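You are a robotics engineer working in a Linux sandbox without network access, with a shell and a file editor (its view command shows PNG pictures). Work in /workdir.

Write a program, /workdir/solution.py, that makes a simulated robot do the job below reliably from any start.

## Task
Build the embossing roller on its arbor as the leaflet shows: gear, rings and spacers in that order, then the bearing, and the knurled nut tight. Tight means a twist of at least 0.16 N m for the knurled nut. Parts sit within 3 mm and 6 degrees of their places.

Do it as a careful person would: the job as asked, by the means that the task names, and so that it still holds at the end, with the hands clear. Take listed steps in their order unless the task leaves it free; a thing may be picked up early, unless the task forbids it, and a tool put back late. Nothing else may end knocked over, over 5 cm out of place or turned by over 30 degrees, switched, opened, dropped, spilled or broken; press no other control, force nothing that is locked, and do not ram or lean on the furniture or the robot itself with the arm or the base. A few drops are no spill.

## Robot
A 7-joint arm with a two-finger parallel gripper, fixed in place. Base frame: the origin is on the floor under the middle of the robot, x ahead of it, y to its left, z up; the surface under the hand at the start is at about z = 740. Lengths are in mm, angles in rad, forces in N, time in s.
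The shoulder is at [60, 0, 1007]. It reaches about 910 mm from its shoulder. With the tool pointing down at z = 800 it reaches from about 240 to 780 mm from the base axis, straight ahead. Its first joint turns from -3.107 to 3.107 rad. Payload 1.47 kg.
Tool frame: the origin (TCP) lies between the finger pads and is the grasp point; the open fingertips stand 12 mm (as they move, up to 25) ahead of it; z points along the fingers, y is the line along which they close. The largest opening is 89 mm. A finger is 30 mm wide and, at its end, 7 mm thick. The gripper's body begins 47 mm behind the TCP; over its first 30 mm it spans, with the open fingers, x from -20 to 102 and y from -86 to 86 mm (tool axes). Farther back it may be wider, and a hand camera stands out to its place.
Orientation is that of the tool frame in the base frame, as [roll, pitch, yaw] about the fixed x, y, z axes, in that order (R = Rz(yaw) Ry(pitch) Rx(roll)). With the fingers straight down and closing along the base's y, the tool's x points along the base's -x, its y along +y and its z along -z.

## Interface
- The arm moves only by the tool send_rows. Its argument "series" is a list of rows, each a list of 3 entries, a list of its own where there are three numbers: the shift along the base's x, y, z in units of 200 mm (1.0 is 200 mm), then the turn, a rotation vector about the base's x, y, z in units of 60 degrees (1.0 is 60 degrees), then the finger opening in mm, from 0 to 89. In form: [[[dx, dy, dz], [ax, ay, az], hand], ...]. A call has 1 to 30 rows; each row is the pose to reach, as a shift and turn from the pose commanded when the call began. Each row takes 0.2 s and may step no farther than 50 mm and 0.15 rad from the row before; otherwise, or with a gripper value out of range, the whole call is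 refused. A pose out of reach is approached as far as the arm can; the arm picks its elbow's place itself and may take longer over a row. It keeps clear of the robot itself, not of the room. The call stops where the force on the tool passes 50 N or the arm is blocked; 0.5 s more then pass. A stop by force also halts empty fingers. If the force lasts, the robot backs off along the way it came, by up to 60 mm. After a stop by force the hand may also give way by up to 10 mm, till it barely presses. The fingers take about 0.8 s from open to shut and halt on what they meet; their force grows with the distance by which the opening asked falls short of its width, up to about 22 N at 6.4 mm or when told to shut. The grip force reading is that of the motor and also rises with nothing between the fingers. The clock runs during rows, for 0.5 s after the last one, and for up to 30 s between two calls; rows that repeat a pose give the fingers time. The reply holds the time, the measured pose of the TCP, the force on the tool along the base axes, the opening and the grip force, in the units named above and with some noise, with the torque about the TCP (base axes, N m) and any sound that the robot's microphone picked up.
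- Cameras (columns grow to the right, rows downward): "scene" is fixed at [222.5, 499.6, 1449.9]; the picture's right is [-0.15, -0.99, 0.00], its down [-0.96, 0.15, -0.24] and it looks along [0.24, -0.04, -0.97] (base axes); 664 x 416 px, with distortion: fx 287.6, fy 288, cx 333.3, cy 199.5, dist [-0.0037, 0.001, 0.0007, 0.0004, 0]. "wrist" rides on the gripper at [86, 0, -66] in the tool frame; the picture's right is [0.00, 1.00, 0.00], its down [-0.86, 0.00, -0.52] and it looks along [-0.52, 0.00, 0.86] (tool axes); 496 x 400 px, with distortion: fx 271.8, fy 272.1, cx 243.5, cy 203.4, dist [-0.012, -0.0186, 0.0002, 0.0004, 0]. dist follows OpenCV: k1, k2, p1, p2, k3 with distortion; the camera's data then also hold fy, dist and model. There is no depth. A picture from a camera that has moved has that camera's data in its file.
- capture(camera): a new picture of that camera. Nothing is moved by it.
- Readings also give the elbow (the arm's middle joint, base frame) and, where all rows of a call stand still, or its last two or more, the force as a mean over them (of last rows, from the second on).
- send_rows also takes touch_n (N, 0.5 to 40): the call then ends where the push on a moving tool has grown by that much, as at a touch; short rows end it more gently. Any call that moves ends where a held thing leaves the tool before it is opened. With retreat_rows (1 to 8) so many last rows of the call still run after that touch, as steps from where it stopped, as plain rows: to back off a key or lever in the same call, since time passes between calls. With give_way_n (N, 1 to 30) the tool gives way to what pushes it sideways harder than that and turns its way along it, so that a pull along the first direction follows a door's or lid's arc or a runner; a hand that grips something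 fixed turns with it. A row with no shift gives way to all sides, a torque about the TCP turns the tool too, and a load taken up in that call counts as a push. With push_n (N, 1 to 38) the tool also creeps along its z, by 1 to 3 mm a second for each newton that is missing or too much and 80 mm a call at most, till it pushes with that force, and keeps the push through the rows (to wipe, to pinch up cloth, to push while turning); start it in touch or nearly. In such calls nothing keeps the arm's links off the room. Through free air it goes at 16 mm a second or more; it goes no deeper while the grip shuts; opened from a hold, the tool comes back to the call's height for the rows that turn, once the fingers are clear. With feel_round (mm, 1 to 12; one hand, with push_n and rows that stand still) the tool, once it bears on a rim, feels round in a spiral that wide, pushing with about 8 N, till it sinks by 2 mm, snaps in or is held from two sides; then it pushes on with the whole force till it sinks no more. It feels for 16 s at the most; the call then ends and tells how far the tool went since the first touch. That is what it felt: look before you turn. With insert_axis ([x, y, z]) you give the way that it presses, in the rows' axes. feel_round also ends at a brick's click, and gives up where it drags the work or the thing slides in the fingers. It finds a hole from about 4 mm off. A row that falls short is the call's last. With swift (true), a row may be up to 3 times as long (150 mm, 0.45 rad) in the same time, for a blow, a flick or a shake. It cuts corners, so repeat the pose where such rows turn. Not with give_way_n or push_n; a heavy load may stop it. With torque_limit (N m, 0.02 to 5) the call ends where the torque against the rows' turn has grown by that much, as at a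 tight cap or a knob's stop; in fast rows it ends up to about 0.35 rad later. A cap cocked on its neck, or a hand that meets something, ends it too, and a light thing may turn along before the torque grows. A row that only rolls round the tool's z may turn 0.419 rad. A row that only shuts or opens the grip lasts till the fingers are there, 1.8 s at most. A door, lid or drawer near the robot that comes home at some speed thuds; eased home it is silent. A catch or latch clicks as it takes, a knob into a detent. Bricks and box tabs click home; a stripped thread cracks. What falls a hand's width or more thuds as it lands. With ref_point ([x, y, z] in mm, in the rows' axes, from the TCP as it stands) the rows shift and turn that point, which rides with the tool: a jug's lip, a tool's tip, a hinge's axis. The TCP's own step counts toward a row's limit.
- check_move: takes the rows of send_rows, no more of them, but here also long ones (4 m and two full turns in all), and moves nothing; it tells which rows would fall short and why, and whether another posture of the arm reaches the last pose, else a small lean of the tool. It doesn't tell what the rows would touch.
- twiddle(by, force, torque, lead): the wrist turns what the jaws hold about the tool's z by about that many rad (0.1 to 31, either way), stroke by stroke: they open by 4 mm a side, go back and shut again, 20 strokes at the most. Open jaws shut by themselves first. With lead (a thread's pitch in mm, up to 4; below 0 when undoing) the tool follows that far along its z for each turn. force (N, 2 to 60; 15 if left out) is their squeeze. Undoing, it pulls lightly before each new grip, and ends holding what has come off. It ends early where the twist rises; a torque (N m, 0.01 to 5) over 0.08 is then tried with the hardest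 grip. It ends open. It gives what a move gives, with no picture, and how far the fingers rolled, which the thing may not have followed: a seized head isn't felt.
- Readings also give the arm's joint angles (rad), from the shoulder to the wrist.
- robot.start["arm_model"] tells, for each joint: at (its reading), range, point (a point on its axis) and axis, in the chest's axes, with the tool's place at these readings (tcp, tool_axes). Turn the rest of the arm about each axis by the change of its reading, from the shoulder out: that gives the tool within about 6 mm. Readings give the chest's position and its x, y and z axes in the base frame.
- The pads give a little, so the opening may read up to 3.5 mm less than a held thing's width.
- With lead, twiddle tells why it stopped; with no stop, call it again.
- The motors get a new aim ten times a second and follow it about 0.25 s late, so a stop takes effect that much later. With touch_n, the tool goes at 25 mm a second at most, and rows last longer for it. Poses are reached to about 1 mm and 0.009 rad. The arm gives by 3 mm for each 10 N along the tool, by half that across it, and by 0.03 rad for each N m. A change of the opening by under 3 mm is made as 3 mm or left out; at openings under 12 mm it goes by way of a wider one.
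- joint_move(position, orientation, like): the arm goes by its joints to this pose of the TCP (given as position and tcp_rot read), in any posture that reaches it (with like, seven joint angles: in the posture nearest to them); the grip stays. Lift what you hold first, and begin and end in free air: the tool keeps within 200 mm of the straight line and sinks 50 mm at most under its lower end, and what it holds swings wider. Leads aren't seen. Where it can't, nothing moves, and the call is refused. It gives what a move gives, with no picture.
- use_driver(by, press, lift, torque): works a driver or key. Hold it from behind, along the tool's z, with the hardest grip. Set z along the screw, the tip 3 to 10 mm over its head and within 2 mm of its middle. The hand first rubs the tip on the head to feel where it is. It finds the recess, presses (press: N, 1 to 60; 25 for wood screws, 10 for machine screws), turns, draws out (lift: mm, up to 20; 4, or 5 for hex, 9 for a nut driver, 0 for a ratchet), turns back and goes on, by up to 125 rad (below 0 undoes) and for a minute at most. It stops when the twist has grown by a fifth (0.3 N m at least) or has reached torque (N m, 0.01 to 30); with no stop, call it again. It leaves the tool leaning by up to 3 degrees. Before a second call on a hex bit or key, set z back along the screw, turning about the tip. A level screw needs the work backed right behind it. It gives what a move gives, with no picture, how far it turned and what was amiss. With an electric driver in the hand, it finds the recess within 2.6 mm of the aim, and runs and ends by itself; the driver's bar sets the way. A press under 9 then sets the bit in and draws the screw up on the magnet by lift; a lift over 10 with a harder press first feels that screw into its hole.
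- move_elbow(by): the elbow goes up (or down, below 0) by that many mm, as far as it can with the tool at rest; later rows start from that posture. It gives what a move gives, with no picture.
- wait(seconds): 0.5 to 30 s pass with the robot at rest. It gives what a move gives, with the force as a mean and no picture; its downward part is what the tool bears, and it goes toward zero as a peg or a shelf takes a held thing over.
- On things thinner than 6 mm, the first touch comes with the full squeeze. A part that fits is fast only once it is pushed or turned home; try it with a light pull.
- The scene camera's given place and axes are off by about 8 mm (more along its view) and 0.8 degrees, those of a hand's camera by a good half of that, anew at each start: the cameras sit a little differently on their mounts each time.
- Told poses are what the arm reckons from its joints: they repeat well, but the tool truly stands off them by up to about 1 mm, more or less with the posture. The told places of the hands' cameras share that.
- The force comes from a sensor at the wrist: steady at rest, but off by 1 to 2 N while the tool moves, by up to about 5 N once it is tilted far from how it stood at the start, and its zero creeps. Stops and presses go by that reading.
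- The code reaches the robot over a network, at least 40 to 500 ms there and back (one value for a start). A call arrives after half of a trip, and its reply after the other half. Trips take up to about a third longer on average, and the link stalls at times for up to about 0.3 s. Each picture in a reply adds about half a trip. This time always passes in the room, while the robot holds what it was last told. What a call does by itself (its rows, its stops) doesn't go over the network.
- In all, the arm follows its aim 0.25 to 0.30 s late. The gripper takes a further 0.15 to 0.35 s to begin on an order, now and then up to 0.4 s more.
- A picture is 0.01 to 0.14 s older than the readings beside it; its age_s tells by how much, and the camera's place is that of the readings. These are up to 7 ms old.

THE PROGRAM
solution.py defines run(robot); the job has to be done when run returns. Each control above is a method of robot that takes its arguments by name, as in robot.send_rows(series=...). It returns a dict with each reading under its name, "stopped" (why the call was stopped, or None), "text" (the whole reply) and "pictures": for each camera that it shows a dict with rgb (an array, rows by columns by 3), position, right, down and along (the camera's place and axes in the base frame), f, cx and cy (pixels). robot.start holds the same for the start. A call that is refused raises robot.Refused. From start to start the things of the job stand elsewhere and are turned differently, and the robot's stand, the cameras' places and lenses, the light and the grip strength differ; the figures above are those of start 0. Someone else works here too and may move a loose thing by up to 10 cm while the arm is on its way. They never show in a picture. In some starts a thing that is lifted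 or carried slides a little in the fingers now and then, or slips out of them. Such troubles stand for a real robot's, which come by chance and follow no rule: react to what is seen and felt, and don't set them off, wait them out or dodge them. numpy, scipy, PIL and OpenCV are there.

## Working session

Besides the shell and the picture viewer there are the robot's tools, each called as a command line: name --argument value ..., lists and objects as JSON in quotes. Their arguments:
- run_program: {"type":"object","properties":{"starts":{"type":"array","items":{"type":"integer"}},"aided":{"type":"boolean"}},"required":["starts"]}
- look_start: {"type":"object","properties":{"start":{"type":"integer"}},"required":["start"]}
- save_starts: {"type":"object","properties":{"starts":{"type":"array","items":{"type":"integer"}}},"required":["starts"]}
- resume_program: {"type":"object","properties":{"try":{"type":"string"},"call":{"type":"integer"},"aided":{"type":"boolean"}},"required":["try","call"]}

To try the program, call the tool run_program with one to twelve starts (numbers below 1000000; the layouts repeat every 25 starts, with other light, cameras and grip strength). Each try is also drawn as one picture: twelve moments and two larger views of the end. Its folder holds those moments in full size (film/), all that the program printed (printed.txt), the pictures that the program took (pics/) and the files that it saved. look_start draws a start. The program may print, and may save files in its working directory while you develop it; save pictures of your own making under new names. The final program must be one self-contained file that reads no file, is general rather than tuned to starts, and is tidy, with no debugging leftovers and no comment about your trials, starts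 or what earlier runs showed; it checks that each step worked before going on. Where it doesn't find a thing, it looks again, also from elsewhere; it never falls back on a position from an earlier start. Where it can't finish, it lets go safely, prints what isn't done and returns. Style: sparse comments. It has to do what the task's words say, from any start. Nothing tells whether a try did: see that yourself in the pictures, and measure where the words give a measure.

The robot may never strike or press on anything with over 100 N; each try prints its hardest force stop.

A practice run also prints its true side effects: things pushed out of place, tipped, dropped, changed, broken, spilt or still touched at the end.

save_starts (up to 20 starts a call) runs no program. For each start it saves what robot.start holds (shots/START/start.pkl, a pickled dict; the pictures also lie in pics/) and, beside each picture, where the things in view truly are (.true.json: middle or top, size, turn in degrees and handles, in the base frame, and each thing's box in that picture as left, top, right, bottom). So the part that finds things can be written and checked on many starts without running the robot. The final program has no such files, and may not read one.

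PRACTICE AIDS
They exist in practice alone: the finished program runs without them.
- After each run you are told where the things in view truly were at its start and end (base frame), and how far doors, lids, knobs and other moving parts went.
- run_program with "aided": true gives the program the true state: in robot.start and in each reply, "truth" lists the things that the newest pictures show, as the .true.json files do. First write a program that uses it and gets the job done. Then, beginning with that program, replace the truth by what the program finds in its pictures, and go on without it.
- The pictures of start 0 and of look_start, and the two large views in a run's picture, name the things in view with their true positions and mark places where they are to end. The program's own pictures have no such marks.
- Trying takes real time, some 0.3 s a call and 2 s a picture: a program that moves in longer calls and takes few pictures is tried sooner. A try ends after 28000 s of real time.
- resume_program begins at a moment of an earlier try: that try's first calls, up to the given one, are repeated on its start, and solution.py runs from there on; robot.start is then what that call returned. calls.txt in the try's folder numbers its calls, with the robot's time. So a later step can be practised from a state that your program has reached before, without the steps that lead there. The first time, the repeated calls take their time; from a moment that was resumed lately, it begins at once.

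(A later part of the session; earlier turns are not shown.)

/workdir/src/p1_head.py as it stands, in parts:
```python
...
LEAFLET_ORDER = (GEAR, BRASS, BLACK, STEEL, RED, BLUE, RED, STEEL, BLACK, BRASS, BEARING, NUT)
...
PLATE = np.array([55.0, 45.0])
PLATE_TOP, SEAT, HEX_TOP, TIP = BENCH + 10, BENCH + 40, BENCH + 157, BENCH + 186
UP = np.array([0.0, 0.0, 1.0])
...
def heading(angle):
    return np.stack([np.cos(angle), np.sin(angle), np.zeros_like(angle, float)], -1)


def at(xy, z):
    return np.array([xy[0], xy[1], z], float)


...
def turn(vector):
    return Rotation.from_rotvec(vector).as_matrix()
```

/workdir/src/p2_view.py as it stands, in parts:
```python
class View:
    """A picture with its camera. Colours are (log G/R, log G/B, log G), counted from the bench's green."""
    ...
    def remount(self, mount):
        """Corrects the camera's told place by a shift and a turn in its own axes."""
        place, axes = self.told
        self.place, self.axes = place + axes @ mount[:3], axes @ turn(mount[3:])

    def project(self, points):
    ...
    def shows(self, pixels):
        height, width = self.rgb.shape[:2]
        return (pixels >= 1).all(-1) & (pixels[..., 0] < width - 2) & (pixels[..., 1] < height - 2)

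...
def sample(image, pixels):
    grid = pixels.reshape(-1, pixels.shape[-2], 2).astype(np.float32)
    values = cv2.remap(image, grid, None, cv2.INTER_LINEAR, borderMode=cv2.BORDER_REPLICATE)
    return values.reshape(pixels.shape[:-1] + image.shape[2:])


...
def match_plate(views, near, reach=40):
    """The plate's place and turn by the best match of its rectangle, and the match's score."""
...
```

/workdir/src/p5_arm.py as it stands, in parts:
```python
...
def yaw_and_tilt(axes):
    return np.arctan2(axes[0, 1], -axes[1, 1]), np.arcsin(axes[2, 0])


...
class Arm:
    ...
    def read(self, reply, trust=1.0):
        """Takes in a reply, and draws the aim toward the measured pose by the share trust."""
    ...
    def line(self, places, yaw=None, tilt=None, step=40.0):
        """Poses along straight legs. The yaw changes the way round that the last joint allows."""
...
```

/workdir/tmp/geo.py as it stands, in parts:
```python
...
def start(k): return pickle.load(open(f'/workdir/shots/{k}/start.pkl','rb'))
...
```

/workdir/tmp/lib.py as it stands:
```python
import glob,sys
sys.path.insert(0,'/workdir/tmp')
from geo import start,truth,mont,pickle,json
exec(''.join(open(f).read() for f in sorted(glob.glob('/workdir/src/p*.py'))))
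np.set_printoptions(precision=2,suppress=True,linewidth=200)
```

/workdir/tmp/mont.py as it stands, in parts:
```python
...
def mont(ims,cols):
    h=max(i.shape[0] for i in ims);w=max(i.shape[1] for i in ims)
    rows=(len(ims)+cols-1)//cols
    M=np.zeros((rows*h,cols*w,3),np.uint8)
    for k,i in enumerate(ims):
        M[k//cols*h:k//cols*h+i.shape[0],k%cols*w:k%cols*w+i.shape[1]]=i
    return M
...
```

```bash
cd /workdir; cat > tmp/c.py <<'E'
exec(open('tmp/lib.py').read())
for k in (23,5):
    L=pickle.load(open(f'runs/008_start{k}/log.pkl','rb'))
    print(k,start(k)['joint angles'])
    for n,p,T,r in L:
        if n!='high': print(n,np.array(r['position']).round(),np.array(r['joint angles']),np.array(r['elbow']).round(),(r['stopped'] or '')[:60])
M=start(0)['arm_model']
def fk(q):
    T=np.eye(4);pts=[]
    for i in range(7):
        a=np.array(M['axis'][i]);p=np.array(M['point'][i]);R=turn(a/np.linalg.norm(a)*(q[i]-M['at'][i]))
        pts.append(T[:3,:3]@p+T[:3,3])
        S=np.eye(4);S[:3,:3]=R;S[:3,3]=p-R@p;T=T@S
    return T[:3,:3]@M['tcp']+T[:3,3]+[0,0,1007],T[:3,:3]@np.array(M['tool_axes']).T,np.array(pts)
print(fk(np.zeros(7)))
for tilt in (0,.2,.35,.5,.65,.8,.95):
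    o=[]
    for z in (765,965):
      for r in (300,450,550,650,700,750,800):
        def res(x):
            P,R,_=fk([0,x[0],0,x[1],0,x[2],0]);return [P[0]-60-r,P[2]-z,100*(yaw_and_tilt(R)[1]-tilt)]
        s=least_squares(res,[0.2,1.8,1.0]);o.append(s.x[2] if s.cost<1 else np.nan)
    print(tilt,np.array(o))
E
python3 tmp/c.py
```

```text
23 [-1.41, -0.815, 0.747, 1.955, 0.534, 1.812, 2.44]
s0 [ 510.  275. 1050.] [-0.22 -0.28  0.73  2.24  0.35  0.56 -0.25] [  25.   43. 1299.] 
s [ 528.   -4. 1051.] [-0.45 -0.46  0.41  2.43  0.35  0.58 -0.26] [  -8.   56. 1291.] 
s [ 449.  456. 1050.] [-0.09 -0.04  0.99  2.27  0.27 -0.01 -0.22] [  81.   42. 1301.] 
a [568. 296. 985.] [-2.16 -0.46  2.55  1.46  0.26  1.3   2.04] [ 178.  124. 1250.] 
a [568. 296. 945.] [-2.2  -0.47  2.62  1.54  0.24  1.2   0.94] [ 183.  124. 1248.] 
a [569. 296. 985.] [-2.22 -0.44  2.63  1.47  0.22  1.29 -0.14] [ 181.  117. 1253.] 
a [568. 295. 945.] [-2.17 -0.47  2.59  1.55  0.26  1.19 -1.26] [ 181.  126. 1248.] 
a [568. 296. 944.] [-2.2  -0.47  2.62  1.54  0.25  1.2  -2.36] [ 183.  125. 1248.] 
low [437. 443. 801.] [-1.87 -0.63  2.66  1.74  0.37  0.87 -1.67] [ 145.  195. 1216.] 
low [583.  61. 800.] [-2.12 -0.72  2.12  1.96  0.78  0.93  1.11] [ 209.  159. 1209.] 
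low [422.  78. 800.] [-1.35 -0.6   1.61  2.53  0.89  0.82  1.72] [  74.  175. 1247.] 
5 [0.361, 0.042, 0.166, 1.506, -0.007, 1.595, -2.615]
s0 [ 439.  261. 1050.] [ 0.15 -0.48  0.41  2.45  0.37  0.6  -0.28] [ -36.    7. 1289.] 
s [ 416.    0. 1050.] [-0.18 -0.89  0.15  2.72  0.21  0.74 -0.16] [-131.   43. 1232.] 
s [ 391.  501. 1051.] [ 0.16 -0.03  0.83  2.17  0.05  0.23 -0.04] [  81.   43. 1301.] 
a [455. 300. 985.] [-0.06  0.1   0.74  1.9  -0.07  1.17  2.26] [ 130.   31. 1295.] 
a [455. 300. 945.] [-0.17  0.17  0.86  1.97 -0.14  1.07  1.2 ] [ 148.   25. 1290.] 
a [456. 300. 984.] [-0.26  0.12  0.94  1.9  -0.11  1.16  0.08] [ 135.   24. 1294.] 
a [455. 300. 945.] [-0.38  0.22  1.09  1.97 -0.22  1.08 -0.93] [ 159.   11. 1287.] 
a [455. 300. 945.] [-0.54  0.34  1.31  1.96 -0.37  1.11 -1.93] [ 182.  -14. 1278.] 
low [347. 463. 800.] [ 0.19  0.72  0.94  1.88 -0.73  0.93 -0.67] [ 265.   83. 1206.] 
low [348. -36. 799.] [-0.52 -0.28  0.45  2.87  0.23  0.55  1.59] [  41.   37. 1302.] 
low [515. 492. 801.] [ 0.44  0.98  0.64  1.2  -0.58  1.13 -0.17] [ 289.  142. 1134.] 
low [482.  96. 801.] [-0.1   0.18  0.32  2.38 -0.1   0.6   1.74] [ 162.    7. 1287.] 
(array([ -41.  ,   -0.04, 1889.28]), array([[-1.,  0., -0.],
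       [-0., -1., -0.],
       [-0., -0.,  1.]]), array([[ 60.  ,   0.  ,   0.  ],
       [ 60.  ,   0.  ,   0.  ],
       [ 60.02,   0.  , 292.94],
       [112.52,  -0.  , 293.03],
       [ 35.03,  -0.02, 635.51],
       [ 35.03,  -0.02, 635.51],
       [-40.99,  -0.04, 732.48]]))
0 [0.37 0.52 0.68 0.91 1.1   nan  nan 1.16 1.09 1.17 1.37  nan  nan  nan]
0.2 [0.05 0.2  0.35 0.55 0.69 0.88  nan 0.98 0.82 0.86 1.   1.12  nan  nan]
0.35 [-0.24 -0.07  0.09  0.29  0.41  0.56  0.84  0.84  0.61  0.63  0.74  0.83  0.97   nan]
0.5 [-0.62 -0.35 -0.17  0.03  0.14  0.28  0.46  0.71  0.39  0.39  0.48  0.56  0.67  0.85]
0.65 [-1.06 -0.64 -0.44 -0.23 -0.11  0.02  0.18  0.59  0.15  0.14  0.22  0.29  0.39  0.52]
0.8 [-1.5  -0.95 -0.71 -0.48 -0.36 -0.23 -0.08  0.48 -0.12 -0.12 -0.04  0.03  0.12  0.24]
0.95 [-1.85 -1.24 -0.97 -0.73 -0.6  -0.47 -0.31  0.42 -0.42 -0.4  -0.3  -0.22 -0.13 -0.02]
```

```bash
cd /workdir; cat > src/p3_fit.py <<'E'
def ring(radius, z, count=24):
    """Points of a level circle round the z axis, and their outward directions."""
    out = heading(np.arange(count) * 2 * np.pi / count)
    return radius * out + z * UP, out


def polygon(half_widths, half_lengths, z, count):
    """Points on the sides of a level polygon whose first side faces x, and their outward directions."""
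    out = heading(np.arange(len(half_widths)) * 2 * np.pi / len(half_widths))
    along = np.cross(UP, out) * np.array(half_lengths)[:, None]
    points = (out * np.array(half_widths)[:, None])[:, None] + along[:, None] * np.linspace(-1, 1, count)[:, None]
    return points.reshape(-1, 3) + z * UP, np.repeat(out, count, 0)


def snap_to_edges(view, image, points, tangents, outward, span, falling=False):
    """The sharpest edge within span pixels across each point of an outline: pixels, normals, strengths."""
    pixels = view.project(points)
    normals = (view.project(points + 0.2 * tangents) - pixels)[:, ::-1] * [1, -1]
    normals /= np.linalg.norm(normals, axis=1, keepdims=True) + 1e-9
    normals *= np.sign((normals * (view.project(points + 0.2 * outward) - pixels)).sum(1))[:, None]
    steps = np.arange(-span - 1, span + 1.01, 0.125)
    profile = sample(image, pixels[:, None] + normals[:, None] * steps[:, None])
    slope = ndimage.gaussian_filter1d(profile, 4, axis=1, order=1, mode="nearest")[:, 8:-8] * 8
    slope = -slope if falling else np.linalg.norm(slope, axis=-1)
    steps = steps[8:-8]
    best = (slope * np.exp(-0.5 * (steps / span) ** 2 * (span > 2))).argmax(1)
    strength = slope[np.arange(len(best)), best] * (best > 0) * (best < len(steps) - 1) * view.shows(pixels)
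    return pixels + normals * steps[best][:, None], normals, strength


def arbor_outline(eye):
    """The arbor's edges that stand out against the bench, seen from eye, all in the arbor's own axes."""
    plate, plate_out = polygon(PLATE[[0, 1, 0, 1]] - 0.4, PLATE[[1, 0, 1, 0]] - 6, PLATE_TOP, 12)
    tip, tip_out = ring(4.7, TIP - 1.0, 40)
    sight = -eye * [1, 1, 0] / np.hypot(*eye[:2])
    side = np.cross(UP, sight)
    far_plate = ((plate - eye) * plate_out).sum(1) > 5
    far_plate &= (np.abs(plate @ side) > 22) | (plate @ sight < 0)
    far_tip = tip_out @ sight > -0.05
    level_out = np.vstack([plate_out[far_plate], tip_out[far_tip]])
    return np.vstack([plate[far_plate], tip[far_tip]]), np.cross(UP, level_out), level_out


def fit_arbor(views, guess):
    """Fits the arbor's x, y and turn together with the wrist camera's mounting error to views from all round."""
    def placed(x, points):
        return points @ turn(x[2] * UP).T + at(x, 0)

    def misses(x):
        errors = []
        for view, (points, marks, normals, weights) in zip(views, found):
            view.remount(x[3:9])
            errors.append((((view.project(placed(x, points)) - marks) * normals).sum(1) + x[9]) * weights)
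        return np.concatenate(errors + [(x - prior) / spread])

    prior = np.concatenate([guess, np.zeros(7)])
    spread = np.array([20, 20, 0.3, 3, 3, 4, 0.008, 0.008, 0.008, 0.3]) * 3
    greyness = [view.rgb @ np.float32([1, -1, 1]) for view in views]
    x = prior
    for span in (14, 9, 5, 3, 2, 2):
        found = []
        for view, image in zip(views, greyness):
            view.remount(x[3:9])
            spin = turn(x[2] * UP)
            points, tangents, outward = arbor_outline((view.place - at(x, 0)) @ spin)
            marks, normals, strength = snap_to_edges(view, image, placed(x, points), tangents @ spin.T,
                                                     outward @ spin.T, span, falling=True)
            found.append((points, marks, normals, np.clip(strength / 15, 0, 1)))
        x = least_squares(misses, x, x_scale=spread, loss="cauchy", f_scale=span / 5).x
    weights = np.concatenate([entry[3] for entry in found])
    agreeing = (np.abs(misses(x)[:len(weights)]) < 0.8) & (weights > 0.3)
    at_tip = np.concatenate([entry[0][:, 2] > HEX_TOP for entry in found])
    return x[:3], x[3:9], min(agreeing[at_tip].mean(), agreeing[~at_tip].mean())


E
cat > tmp/c.py <<'E'
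exec(open('tmp/lib.py').read())
import time
MO={};ims=[]
for k,d in [(2,'007')]+[(k,'008') for k in (0,4,5,7,8,10,21,23,24)]:
    L=pickle.load(open(f'runs/{d}_start{k}/log.pkl','rb'))
    g,_=match_plate([View(L[0][1])],L[3][3]['position'])
    V=[View(p) for n,p,T,r in L if n=='a'];t=time.time()
    ar,m,q=fit_arbor(V,g);MO[k]=(ar,m)
    ar2,m2,q2=fit_arbor([V[0],V[2],V[4]],g);ar3,m3,q3=fit_arbor([V[1],V[2],V[3]],g)
    def tcp(m):
        v=V[2];v.remount(m);P=np.array(L[5][3]['position'])-12*UP;u=v.project(P);return u
    print(k,ar[:2],round(np.degrees(ar[2]),2),m[:3],m[3:]*1000,round(q,2),'|',ar2[:2]-ar[:2],tcp(m2)-tcp(m),ar3[:2]-ar[:2],tcp(m3)-tcp(m),round(time.time()-t,1))
    if k in (2,0,5,8):
      for v in V:
        v.remount(m);S=turn(ar[2]*UP);c=v.project(at(ar,912)).astype(int)
        im=cv2.resize(v.rgb[c[1]-38:c[1]+32,c[0]-22:c[0]+23,::-1].astype(np.uint8),None,fx=6,fy=6,interpolation=cv2.INTER_CUBIC)
        P=np.vstack([arbor_outline((v.place-at(ar,0))@S)[0],polygon([9.5]*6,[5.48]*6,896,4)[0],ring(6,907)[0]])
        for u in v.project(P@S.T+at(ar,0)): cv2.circle(im,tuple(((u-c+[22,38]+.5)*6).astype(int).tolist()),1,(0,0,255),-1)
        ims.append(im)
pickle.dump(MO,open('tmp/mo.pkl','wb'))
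cv2.imwrite('tmp/a.png',mont(ims[:14],7))
E
python3 tmp/c.py
```

```text
2 [459.16 349.75] 89.7 [ 0.27  1.24 -0.29] [ 3.55 -1.04 -1.27] 0.78 | [0.04 0.15] [-0.7 -0.5] [ 0.04 -0.03] [0.25 0.14] 0.2
0 [324.39 467.26] 135.09 [ 3.63  3.03 -2.07] [11.29 -5.7  -3.62] 0.64 | [-0.28  0.47] [ 2.69 10.83] [-0.07  0.15] [ 0.56 -0.06] 0.4
4 [460.01 250.79] 90.51 [-1.07 -0.87  1.2 ] [5.51 7.94 3.89] 0.79 | [0.03 0.05] [ 0.05 -0.99] [0.01 0.04] [0.42 0.14] 0.3
5 [460.14 299.55] 90.4 [ 0.87 -0.91 -0.05] [9.36 8.23 2.99] 0.76 | [-0.39 -0.26] [ -0.71 -10.67] [ 0.03 -0.  ] [-0.25  0.22] 0.4
7 [ 399.93 -459.5 ] -0.25 [ 1.77  3.41 -5.86] [ 3.28  2.03 -1.41] 0.69 | [0.09 0.23] [0.14 0.56] [-0.17  0.06] [ 0.08 -0.32] 0.3
8 [559.52 350.77] 89.61 [-1.95  4.66 -2.51] [-3.09  0.93 -0.13] 0.75 | [-0.03  0.17] [-0.26  0.72] [-0.03 -0.21] [-0.36  0.07] 0.3
10 [509.83 299.7 ] 89.89 [-1.52 -0.99 -3.78] [ 5.14 -1.09  1.59] 0.74 | [ 0.09 -0.01] [ 0.07 -0.69] [ 0.3  -0.14] [-0.02  0.52] 0.3
21 [460.09 300.8 ] 89.97 [ 3.56  2.72 -4.83] [ 2.   -1.16 -0.68] 0.85 | [-0.08  0.05] [0.02 0.38] [-0.17  0.17] [0.28 0.31] 0.3
23 [559.42 298.76] 90.47 [-6.24 -7.08  7.7 ] [-33.    -1.19  -0.43] 0.03 | [0.14 0.34] [  0.27 -27.21] [0.16 0.38] [  1.57 -26.87] 0.4
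24 [ 401.76 -411.42] -0.23 [-3.62  0.4   1.03] [1.18 9.39 1.41] 0.64 | [-0.06  0.04] [-1.07 -3.16] [0.09 0.13] [-0.05  0.07] 0.3
```

View /workdir/tmp/a.png

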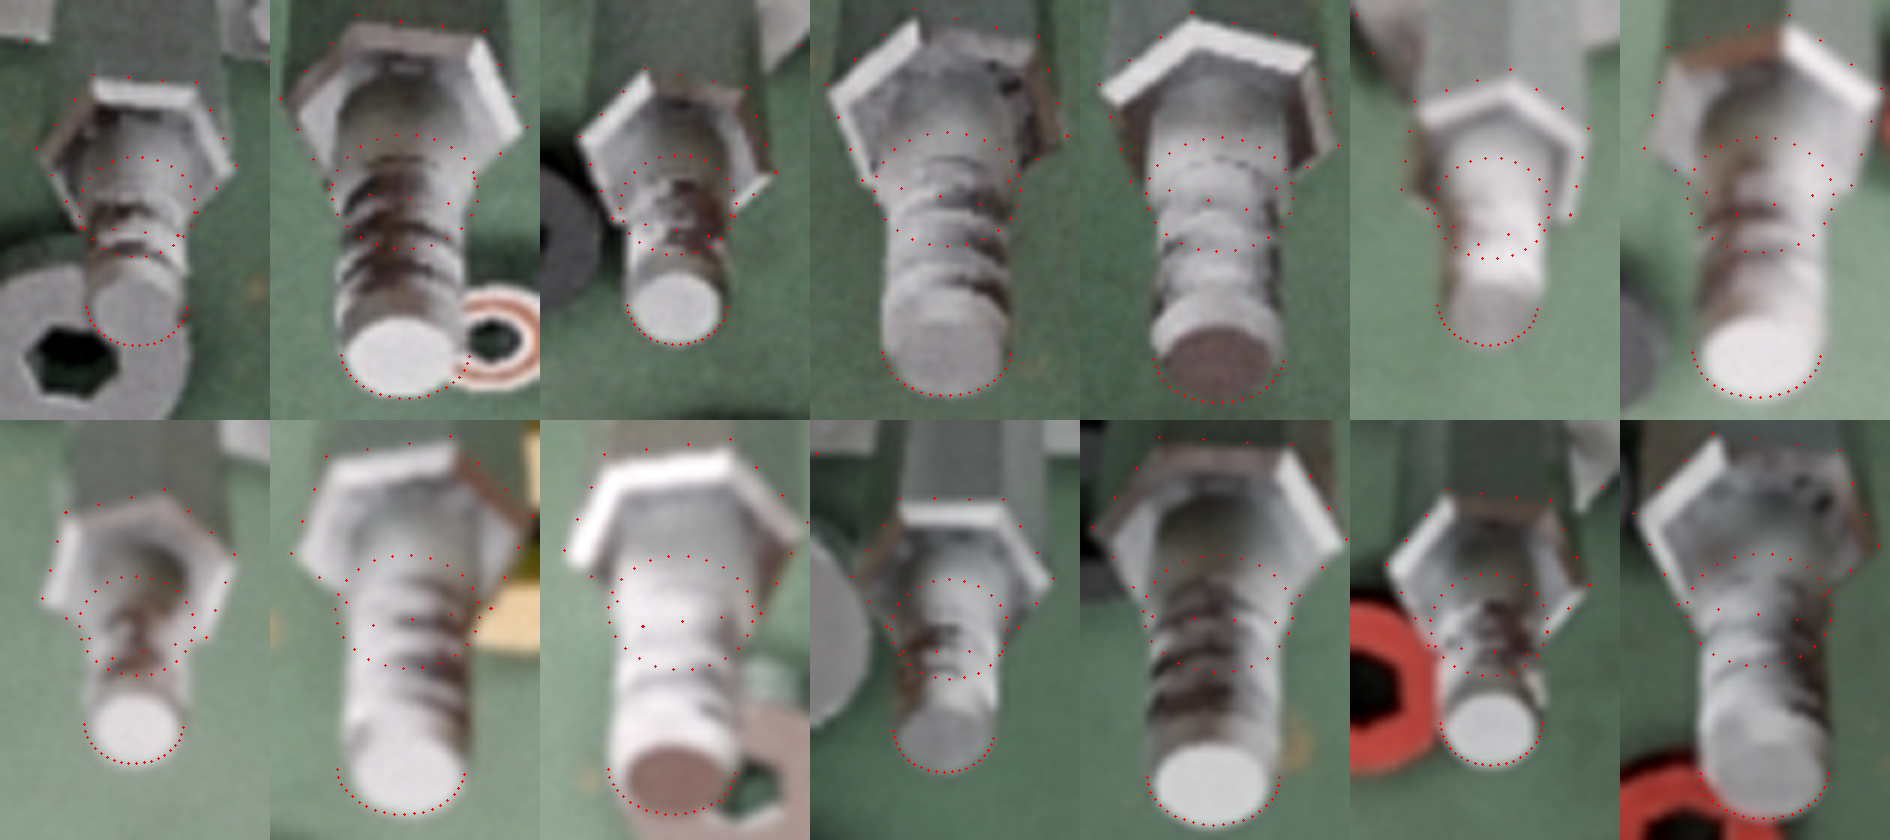

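```bash
cd /workdir; cat > tmp/c.py <<'E'
exec(open('tmp/lib.py').read())
MO=pickle.load(open('tmp/mo.pkl','rb'))
L=pickle.load(open('runs/006_start2/log.pkl','rb'))
ims=[];i=0
G=[r for n,r in L if n=='grip'];H=[r for n,r in L if n=='held']
for i in (0,1,2,3,4,5,10,11):
    K=LEAFLET_ORDER[i];r=H[i];v=View(r['pictures']['wrist'],MO[2][1])
    P=np.array(r['reading']['position']);R=Rotation.from_euler('xyz',r['reading']['tcp_rot']).as_matrix()
    d=G[i]['reading']['position'][2]-740-K.height
    a,b=np.meshgrid(np.arange(-32,32,.15),np.arange(-32,32,.15))
    X=P+a[...,None]*R[:,1]-b[...,None]*R[:,0]+d*R[:,2]
    im=np.clip(255*(sample(v.rgb,v.project(X))/255)**(.6 if i in(2,11) else 1),0,255).astype(np.uint8)[...,::-1].copy()
    for k in range(-30,31,2):
        u=int((k+32)/.15);w=5 if k%10==0 else 2;m=int(32/.15)
        cv2.line(im,(u,m-w),(u,m+w),(255,0,255));cv2.line(im,(m-w,u),(m+w,u),(255,0,255))
    ims.append(im)
cv2.imwrite('tmp/a.png',mont(ims,4))
E
python3 tmp/c.py
```

```text
(no output)
```

View /workdir/tmp/a.png

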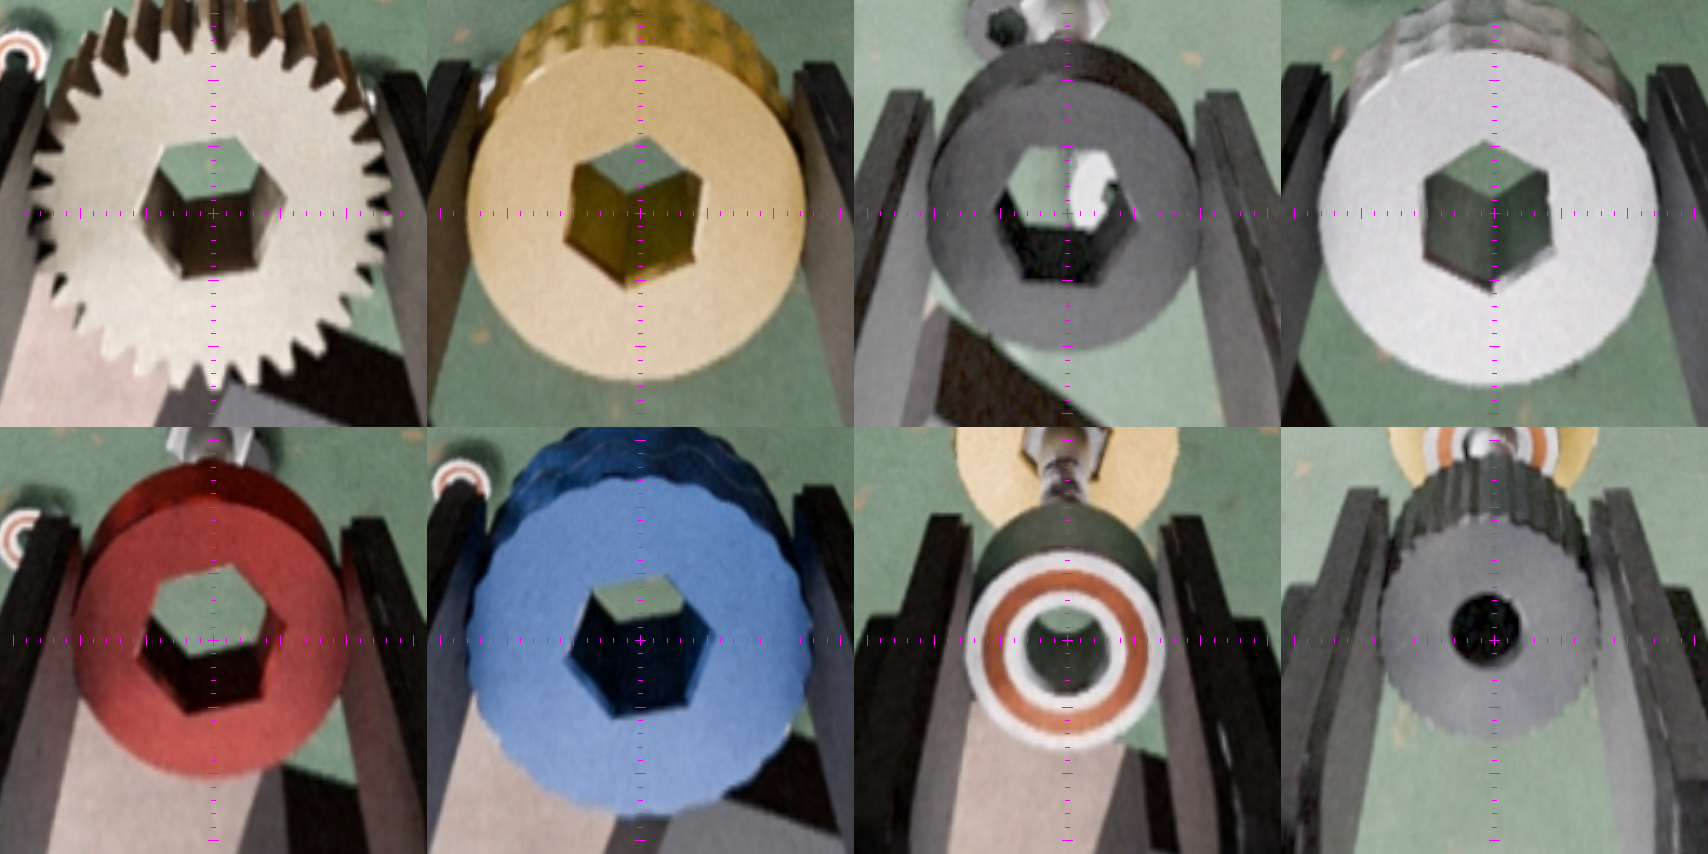

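```bash
cd /workdir; ls; ls src tmp runs | head -120; cat src/p1_head.py src/p2_view.py
```

```text
pics
runs
shots
solution.py
src
start0
tmp
runs:
002_start1
004_start2
005_start2
006_start2
007_start2
008_start0
008_start10
008_start17
008_start21
008_start23
008_start24
008_start4
008_start5
008_start7
008_start8

src:
p1_head.py
p2_view.py
p3_fit.py
p5_arm.py

tmp:
a.png
arb.pkl
b.png
b.py
base.py
c.py
collect.py
geo.py
lib.py
mo.pkl
mont.py
"""Builds the embossing roller: finds the parts, threads them on the arbor and tightens the nut."""
from collections import namedtuple

import cv2
import numpy as np
from scipy import ndimage
from scipy.optimize import least_squares
from scipy.spatial.transform import Rotation

# Lengths in mm, angles in rad. "face" is the radius of the flat top, "bore" the half width of its hole.
Kind = namedtuple("Kind", "name radius height face bore hexagonal")
GEAR = Kind("drive gear", 29.0, 12.0, 24.5, 10.2, True)
BRASS = Kind("brass dot ring", 28.0, 14.0, 25.4, 10.2, True)
STEEL = Kind("steel quilting ring", 28.0, 14.0, 25.4, 10.2, True)
BLUE = Kind("blued wave ring", 28.0, 14.0, 25.4, 10.2, True)
BLACK = Kind("black spacer", 22.0, 9.0, 21.4, 10.2, True)
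RED = Kind("red spacer", 22.0, 9.0, 21.4, 10.2, True)
BEARING = Kind("ball bearing", 16.0, 10.0, 12.8, 9.2, False)
NUT = Kind("knurled nut", 18.0, 14.0, 16.5, 5.0, False)
LEAFLET_ORDER = (GEAR, BRASS, BLACK, STEEL, RED, BLUE, RED, STEEL, BLACK, BRASS, BEARING, NUT)

# The arbor, in heights over the bench. Its plate's long side is parallel to no flat of the hexagon.
BENCH = 740.0
PLATE = np.array([55.0, 45.0])
PLATE_TOP, SEAT, HEX_TOP, TIP = BENCH + 10, BENCH + 40, BENCH + 157, BENCH + 186
UP = np.array([0.0, 0.0, 1.0])


def wrap(angle, period=2 * np.pi):
    return (angle + period / 2) % period - period / 2


def heading(angle):
    return np.stack([np.cos(angle), np.sin(angle), np.zeros_like(angle, float)], -1)


def at(xy, z):
    return np.array([xy[0], xy[1], z], float)


def apart(a, b):
    return float(np.hypot(a[0] - b[0], a[1] - b[1]))


def turn(vector):
    return Rotation.from_rotvec(vector).as_matrix()


class View:
    """A picture with its camera. Colours are (log G/R, log G/B, log G), counted from the bench's green."""

    def __init__(self, picture, mount=None):
        self.lens = [picture[key] for key in ("f", "fy", "cx", "cy", "dist")]
        self.told = (np.array(picture["position"], float),
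                     np.array([picture[key] for key in ("right", "down", "along")], float).T)
        self.remount(np.zeros(6) if mount is None else mount)
        self.rgb = picture["rgb"].astype(np.float32)
        log = np.log(cv2.GaussianBlur(self.rgb, (0, 0), 0.8) + 8)
        colour = np.dstack([log[..., 1] - log[..., 0], log[..., 1] - log[..., 2], log[..., 1]])
        green = (colour[..., 0] > 0.1) & (colour[..., 1] > 0.03) & (colour[..., 0] + colour[..., 1] > 0.22)
        self.colour = colour - (np.median(colour[green], 0) if green.sum() > 500 else np.float32([0.2, 0.14, 4.7]))

    def remount(self, mount):
        """Corrects the camera's told place by a shift and a turn in its own axes."""
        place, axes = self.told
        self.place, self.axes = place + axes @ mount[:3], axes @ turn(mount[3:])

    def project(self, points):
        fx, fy, cx, cy, (k1, k2, p1, p2, k3) = self.lens
        q = (points - self.place) @ self.axes
        depth = np.maximum(q[..., 2], 1e-3)
        x, y = q[..., 0] / depth, q[..., 1] / depth
        r2 = x * x + y * y
        gain = 1 + r2 * (k1 + r2 * (k2 + r2 * k3))
        u = fx * (x * gain + 2 * p1 * x * y + p2 * (r2 + 2 * x * x)) + cx
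        v = fy * (y * gain + p1 * (r2 + 2 * y * y) + 2 * p2 * x * y) + cy
        return np.where((r2 < 2.6)[..., None], np.stack([u, v], -1), -1e3)

    def shows(self, pixels):
        height, width = self.rgb.shape[:2]
        return (pixels >= 1).all(-1) & (pixels[..., 0] < width - 2) & (pixels[..., 1] < height - 2)

    def colours(self, points):
        """The colours at points of the room, and whether the picture covers them."""
        pixels = self.project(points)
        return sample(self.colour, pixels), self.shows(pixels)


def sample(image, pixels):
    grid = pixels.reshape(-1, pixels.shape[-2], 2).astype(np.float32)
    values = cv2.remap(image, grid, None, cv2.INTER_LINEAR, borderMode=cv2.BORDER_REPLICATE)
    return values.reshape(pixels.shape[:-1] + image.shape[2:])


def unlike_bench(colour):
    """0 on the green bench, 1 on anything else."""
    return np.clip((np.hypot(colour[..., 0], colour[..., 1] * 1.2) - 0.08) / 0.08, 0, 1)


def level_grid(centre, reach, step, z):
    x, y = np.meshgrid(np.arange(-reach, reach + step / 2, step), np.arange(-reach, reach + step / 2, step))
    return np.dstack([x + centre[0], y + centre[1], np.full(x.shape, z, float)])


def box_mean(image, size):
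    return cv2.blur(image.astype(np.float32), (size, size), borderType=cv2.BORDER_CONSTANT)


def spot_plate(view):
    """The likeliest place of the arbor's plate, a grey patch amid green, and its score."""
    grid = level_grid((200, 0), 900, 4.0, PLATE_TOP - 3)
    colour, seen = view.colours(grid)
    grey = seen & (np.abs(colour[..., 0] + 0.22) < 0.13) & (np.abs(colour[..., 1] + 0.15) < 0.13)
    grey &= np.abs(colour[..., 2]) < 0.65
    green = seen & (unlike_bench(colour) < 0.5)
    around = (box_mean(green, 61) * 61 ** 2 - box_mean(green, 27) * 27 ** 2) / (61 ** 2 - 27 ** 2)
    score = box_mean(grey, 19) ** 2 * around
    best = np.unravel_index(score.argmax(), score.shape)
    return grid[best][:2], float(score[best])


def match_plate(views, near, reach=40):
    """The plate's place and turn by the best match of its rectangle, and the match's score."""
    step = 2.0
    grid = level_grid(near, reach + 90, step, PLATE_TOP - 2)
    looks = [view.colours(grid) for view in views]
    solid = sum(unlike_bench(colour) * seen for colour, seen in looks)
    solid = (solid / np.maximum(sum(seen for _, seen in looks), 1)).astype(np.float32)
    patch = level_grid((0, 0), 90, step, 0)
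    best = (-1.0, None)
    for angle in np.radians(np.arange(0, 180, 2)):
        out = (np.abs(patch @ np.stack([heading(angle), heading(angle + np.pi / 2)], -1)) - PLATE).max(-1)
        inside, outside = (out < 0) & (out > -12), (out > 0) & (out < 12)
        kernel = (inside / inside.sum() - outside / outside.sum()).astype(np.float32)
        _, score, _, (column, row) = cv2.minMaxLoc(cv2.matchTemplate(solid, kernel, cv2.TM_CCORR))
        if score > best[0]:
            best = (score, np.array([*grid[row + len(patch) // 2, column + len(patch) // 2, :2], angle]))
    return best[1], best[0]
```

```bash
cd /workdir; cat src/p3_fit.py src/p5_arm.py; cat tmp/lib.py; cat tmp/collect.py
```

```text
def ring(radius, z, count=24):
    """Points of a level circle round the z axis, and their outward directions."""
    out = heading(np.arange(count) * 2 * np.pi / count)
    return radius * out + z * UP, out


def polygon(half_widths, half_lengths, z, count):
    """Points on the sides of a level polygon whose first side faces x, and their outward directions."""
    out = heading(np.arange(len(half_widths)) * 2 * np.pi / len(half_widths))
    along = np.cross(UP, out) * np.array(half_lengths)[:, None]
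    points = (out * np.array(half_widths)[:, None])[:, None] + along[:, None] * np.linspace(-1, 1, count)[:, None]
    return points.reshape(-1, 3) + z * UP, np.repeat(out, count, 0)


def snap_to_edges(view, image, points, tangents, outward, span, falling=False):
    """The sharpest edge within span pixels across each point of an outline: pixels, normals, strengths."""
    pixels = view.project(points)
    normals = (view.project(points + 0.2 * tangents) - pixels)[:, ::-1] * [1, -1]
    normals /= np.linalg.norm(normals, axis=1, keepdims=True) + 1e-9
    normals *= np.sign((normals * (view.project(points + 0.2 * outward) - pixels)).sum(1))[:, None]
    steps = np.arange(-span - 1, span + 1.01, 0.125)
    profile = sample(image, pixels[:, None] + normals[:, None] * steps[:, None])
    slope = ndimage.gaussian_filter1d(profile, 4, axis=1, order=1, mode="nearest")[:, 8:-8] * 8
    slope = -slope if falling else np.linalg.norm(slope, axis=-1)
    steps = steps[8:-8]
    best = (slope * np.exp(-0.5 * (steps / span) ** 2 * (span > 2))).argmax(1)
    strength = slope[np.arange(len(best)), best] * (best > 0) * (best < len(steps) - 1) * view.shows(pixels)
    return pixels + normals * steps[best][:, None], normals, strength


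def arbor_outline(eye):
    """The arbor's edges that stand out against the bench, seen from eye, all in the arbor's own axes."""
    plate, plate_out = polygon(PLATE[[0, 1, 0, 1]] - 0.4, PLATE[[1, 0, 1, 0]] - 6, PLATE_TOP, 12)
    tip, tip_out = ring(4.7, TIP - 1.0, 40)
    sight = -eye * [1, 1, 0] / np.hypot(*eye[:2])
    side = np.cross(UP, sight)
    far_plate = ((plate - eye) * plate_out).sum(1) > 5
    far_plate &= (np.abs(plate @ side) > 22) | (plate @ sight < 0)
    far_tip = tip_out @ sight > -0.05
    level_out = np.vstack([plate_out[far_plate], tip_out[far_tip]])
    return np.vstack([plate[far_plate], tip[far_tip]]), np.cross(UP, level_out), level_out


def fit_arbor(views, guess):
    """Fits the arbor's x, y and turn together with the wrist camera's mounting error to views from all round."""
    def placed(x, points):
        return points @ turn(x[2] * UP).T + at(x, 0)

    def misses(x):
        errors = []
        for view, (points, marks, normals, weights) in zip(views, found):
            view.remount(x[3:9])
            errors.append((((view.project(placed(x, points)) - marks) * normals).sum(1) + x[9]) * weights)
        return np.concatenate(errors + [(x - prior) / spread])

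    prior = np.concatenate([guess, np.zeros(7)])
    spread = np.array([20, 20, 0.3, 3, 3, 4, 0.008, 0.008, 0.008, 0.3]) * 3
    greyness = [view.rgb @ np.float32([1, -1, 1]) for view in views]
    x = prior
    for span in (14, 9, 5, 3, 2, 2):
        found = []
        for view, image in zip(views, greyness):
            view.remount(x[3:9])
            spin = turn(x[2] * UP)
            points, tangents, outward = arbor_outline((view.place - at(x, 0)) @ spin)
            marks, normals, strength = snap_to_edges(view, image, placed(x, points), tangents @ spin.T,
                                                     outward @ spin.T, span, falling=True)
            found.append((points, marks, normals, np.clip(strength / 15, 0, 1)))
        x = least_squares(misses, x, x_scale=spread, loss="cauchy", f_scale=span / 5).x
    weights = np.concatenate([entry[3] for entry in found])
    agreeing = (np.abs(misses(x)[:len(weights)]) < 0.8) & (weights > 0.3)
    at_tip = np.concatenate([entry[0][:, 2] > HEX_TOP for entry in found])
    return x[:3], x[3:9], min(agreeing[at_tip].mean(), agreeing[~at_tip].mean())


SHOULDER = np.array([60.0, 0.0, 1007.0])
CAMERA = np.array([86.0, 0.0, -66.0])
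CAMERA_SLANT = 0.543
WRIST_SWING = 2.7


def azimuth(point):
    return np.arctan2(point[1] - SHOULDER[1], point[0] - SHOULDER[0])


def tool_axes(yaw, tilt=0.0):
    """The camera's side faces yaw; the fingers lean that way by tilt, which raises the camera."""
    return turn(yaw * UP) @ turn([0, -tilt, 0]) @ np.diag([1.0, -1.0, -1.0])


def yaw_and_tilt(axes):
    return np.arctan2(axes[0, 1], -axes[1, 1]), np.arcsin(axes[2, 0])


def fingertips(opening):
    """How far the fingertips stand ahead of the TCP."""
    return np.sqrt(55.0 ** 2 - (opening / 2 - 9.0) ** 2) - 29.5


class Arm:
    """Moves to absolute poses; "aim" is the pose that the robot was last told."""

    def __init__(self, robot):
        self.robot = robot
        self.opening = 89.0
        self.read(robot.start, 1.0)

    def read(self, reply, trust=1.0):
        """Takes in a reply, and draws the aim toward the measured pose by the share trust."""
        self.reply = reply
        self.place = np.array(reply["position"], float)
        self.axes = Rotation.from_euler("xyz", reply["tcp_rot"]).as_matrix()
        self.width = reply["width"]
        if trust < 1:
            shift = self.place - self.aim[0]
            twist = Rotation.from_matrix(self.axes @ self.aim[1].T).as_rotvec()
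            if np.linalg.norm(shift) < 1.8 and np.linalg.norm(twist) < 0.02:
                self.aim = (self.aim[0] + trust * shift, turn(trust * twist) @ self.aim[1])
                return
        self.aim = (self.place, self.axes)

    def follow(self, poses, **options):
        """Runs through the poses; False if the robot stopped on the way."""
        for first in range(0, len(poses), 30):
            leg = poses[first:first + 30]
            rows = [[((place - self.aim[0]) / 200).tolist(),
                     (Rotation.from_matrix(axes @ self.aim[1].T).as_rotvec() / (np.pi / 3)).tolist(),
                     float(self.opening)] for place, axes in leg]
            reply = self.robot.send_rows(series=rows, **options)
            if reply["stopped"]:
                self.aim = (np.array(reply["position"], float), leg[-1][1])
            else:
                self.aim = leg[-1]
            self.read(reply, 0.2)
            if reply["stopped"]:
                return False
        return True

    def line(self, places, yaw=None, tilt=None, step=40.0):
        """Poses along straight legs. The yaw changes the way round that the last joint allows."""
        poses, (start, axes) = [], self.aim
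        yaw0, tilt0 = yaw_and_tilt(axes)
        for place in np.reshape(places, (-1, 3)).astype(float):
            yaw1 = yaw0 if yaw is None else yaw
            swing = wrap(azimuth(place) - azimuth(start)) + wrap(yaw1 - azimuth(place)) - wrap(yaw0 - azimuth(start))
            lean = 0.0 if tilt is None else tilt - tilt0
            count = int(max(np.linalg.norm(place - start) / step, np.hypot(swing, lean) / 0.13)) + 1
            poses += [(start + (place - start) * k, tool_axes(yaw0 + swing * k, tilt0 + lean * k))
                      for k in np.arange(1, count + 1) / count]
            start, yaw0, tilt0 = place, yaw0 + swing, tilt0 + lean
        return poses

    def move(self, place, yaw=None, tilt=None, step=40.0, **options):
        return self.follow(self.line(place, yaw, tilt, step), **options)

    def grip(self, opening):
        self.opening = opening
        self.follow([self.aim])


import glob,sys
sys.path.insert(0,'/workdir/tmp')
from geo import start,truth,mont,pickle,json
exec(''.join(open(f).read() for f in sorted(glob.glob('/workdir/src/p*.py'))))
np.set_printoptions(precision=2,suppress=True,linewidth=200)
import pickle
def run(robot):
    arm=Arm(robot);log=[]
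    def snap(n,cam='wrist'):
        r=robot.capture(camera=cam);log.append((n,r['pictures'][cam],r.get('truth'),arm.reply));return View(r['pictures'][cam])
    def look_at(t,height=1050):
        y=azimuth(t);r=apart(t,SHOULDER);rc=np.clip(r-40,340,600)
        tilt=CAMERA_SLANT+np.arctan2(r-rc-30,height+100-BENCH)
        arm.move(at(SHOULDER+rc*heading(y),height),y,tilt)
    V=[View(robot.start['pictures'][c]) for c in('scene','wrist')]
    c=max([spot_plate(v) for v in V],key=lambda r:r[1])[0]
    look_at(c);v=snap('s0')
    ar,sc=match_plate([v],c);print(ar,sc,arm.reply['joint angles'])
    for s in (-1,1):
        look_at(at(ar,0)+s*300*heading(ar[2]));snap('s')
    a=azimuth(ar)
    arm.move(at(ar,1050),a-2.2,0)
    arm.read(robot.move_elbow(by=200));print('elbow',arm.reply['time'],arm.reply['joint angles'],arm.reply['text'][-120:])
    for d,z in ((-2.2,985),(-1.1,945),(0,985),(1.1,945),(2.2,945)):
        arm.move(at(ar,z),a+d,0);snap('a')
    arm.move(at(ar,1000),a)
    for t in robot.start['truth']:
        c=np.array(t['centre']);r=apart(c,SHOULDER)
        if r>670 or apart(c,ar)<135 or t['name']=='leaflet': continue
        y=np.arctan2(*(ar[:2]-c[:2])[::-1])+np.pi
        back=heading(ar[2]-np.pi/2);back*=np.sign(back@at(ar,0))
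        if (c-at(ar,0))@back>60: continue
        if abs(wrap(y-azimuth(c)))>2.6: continue
        arm.opening=t['size'][0]+10
        arm.move(at(c,970),y);snap('high');arm.move(at(c,800));snap('low');arm.move(at(c,970))
    pickle.dump(log,open('log.pkl','wb'))
```

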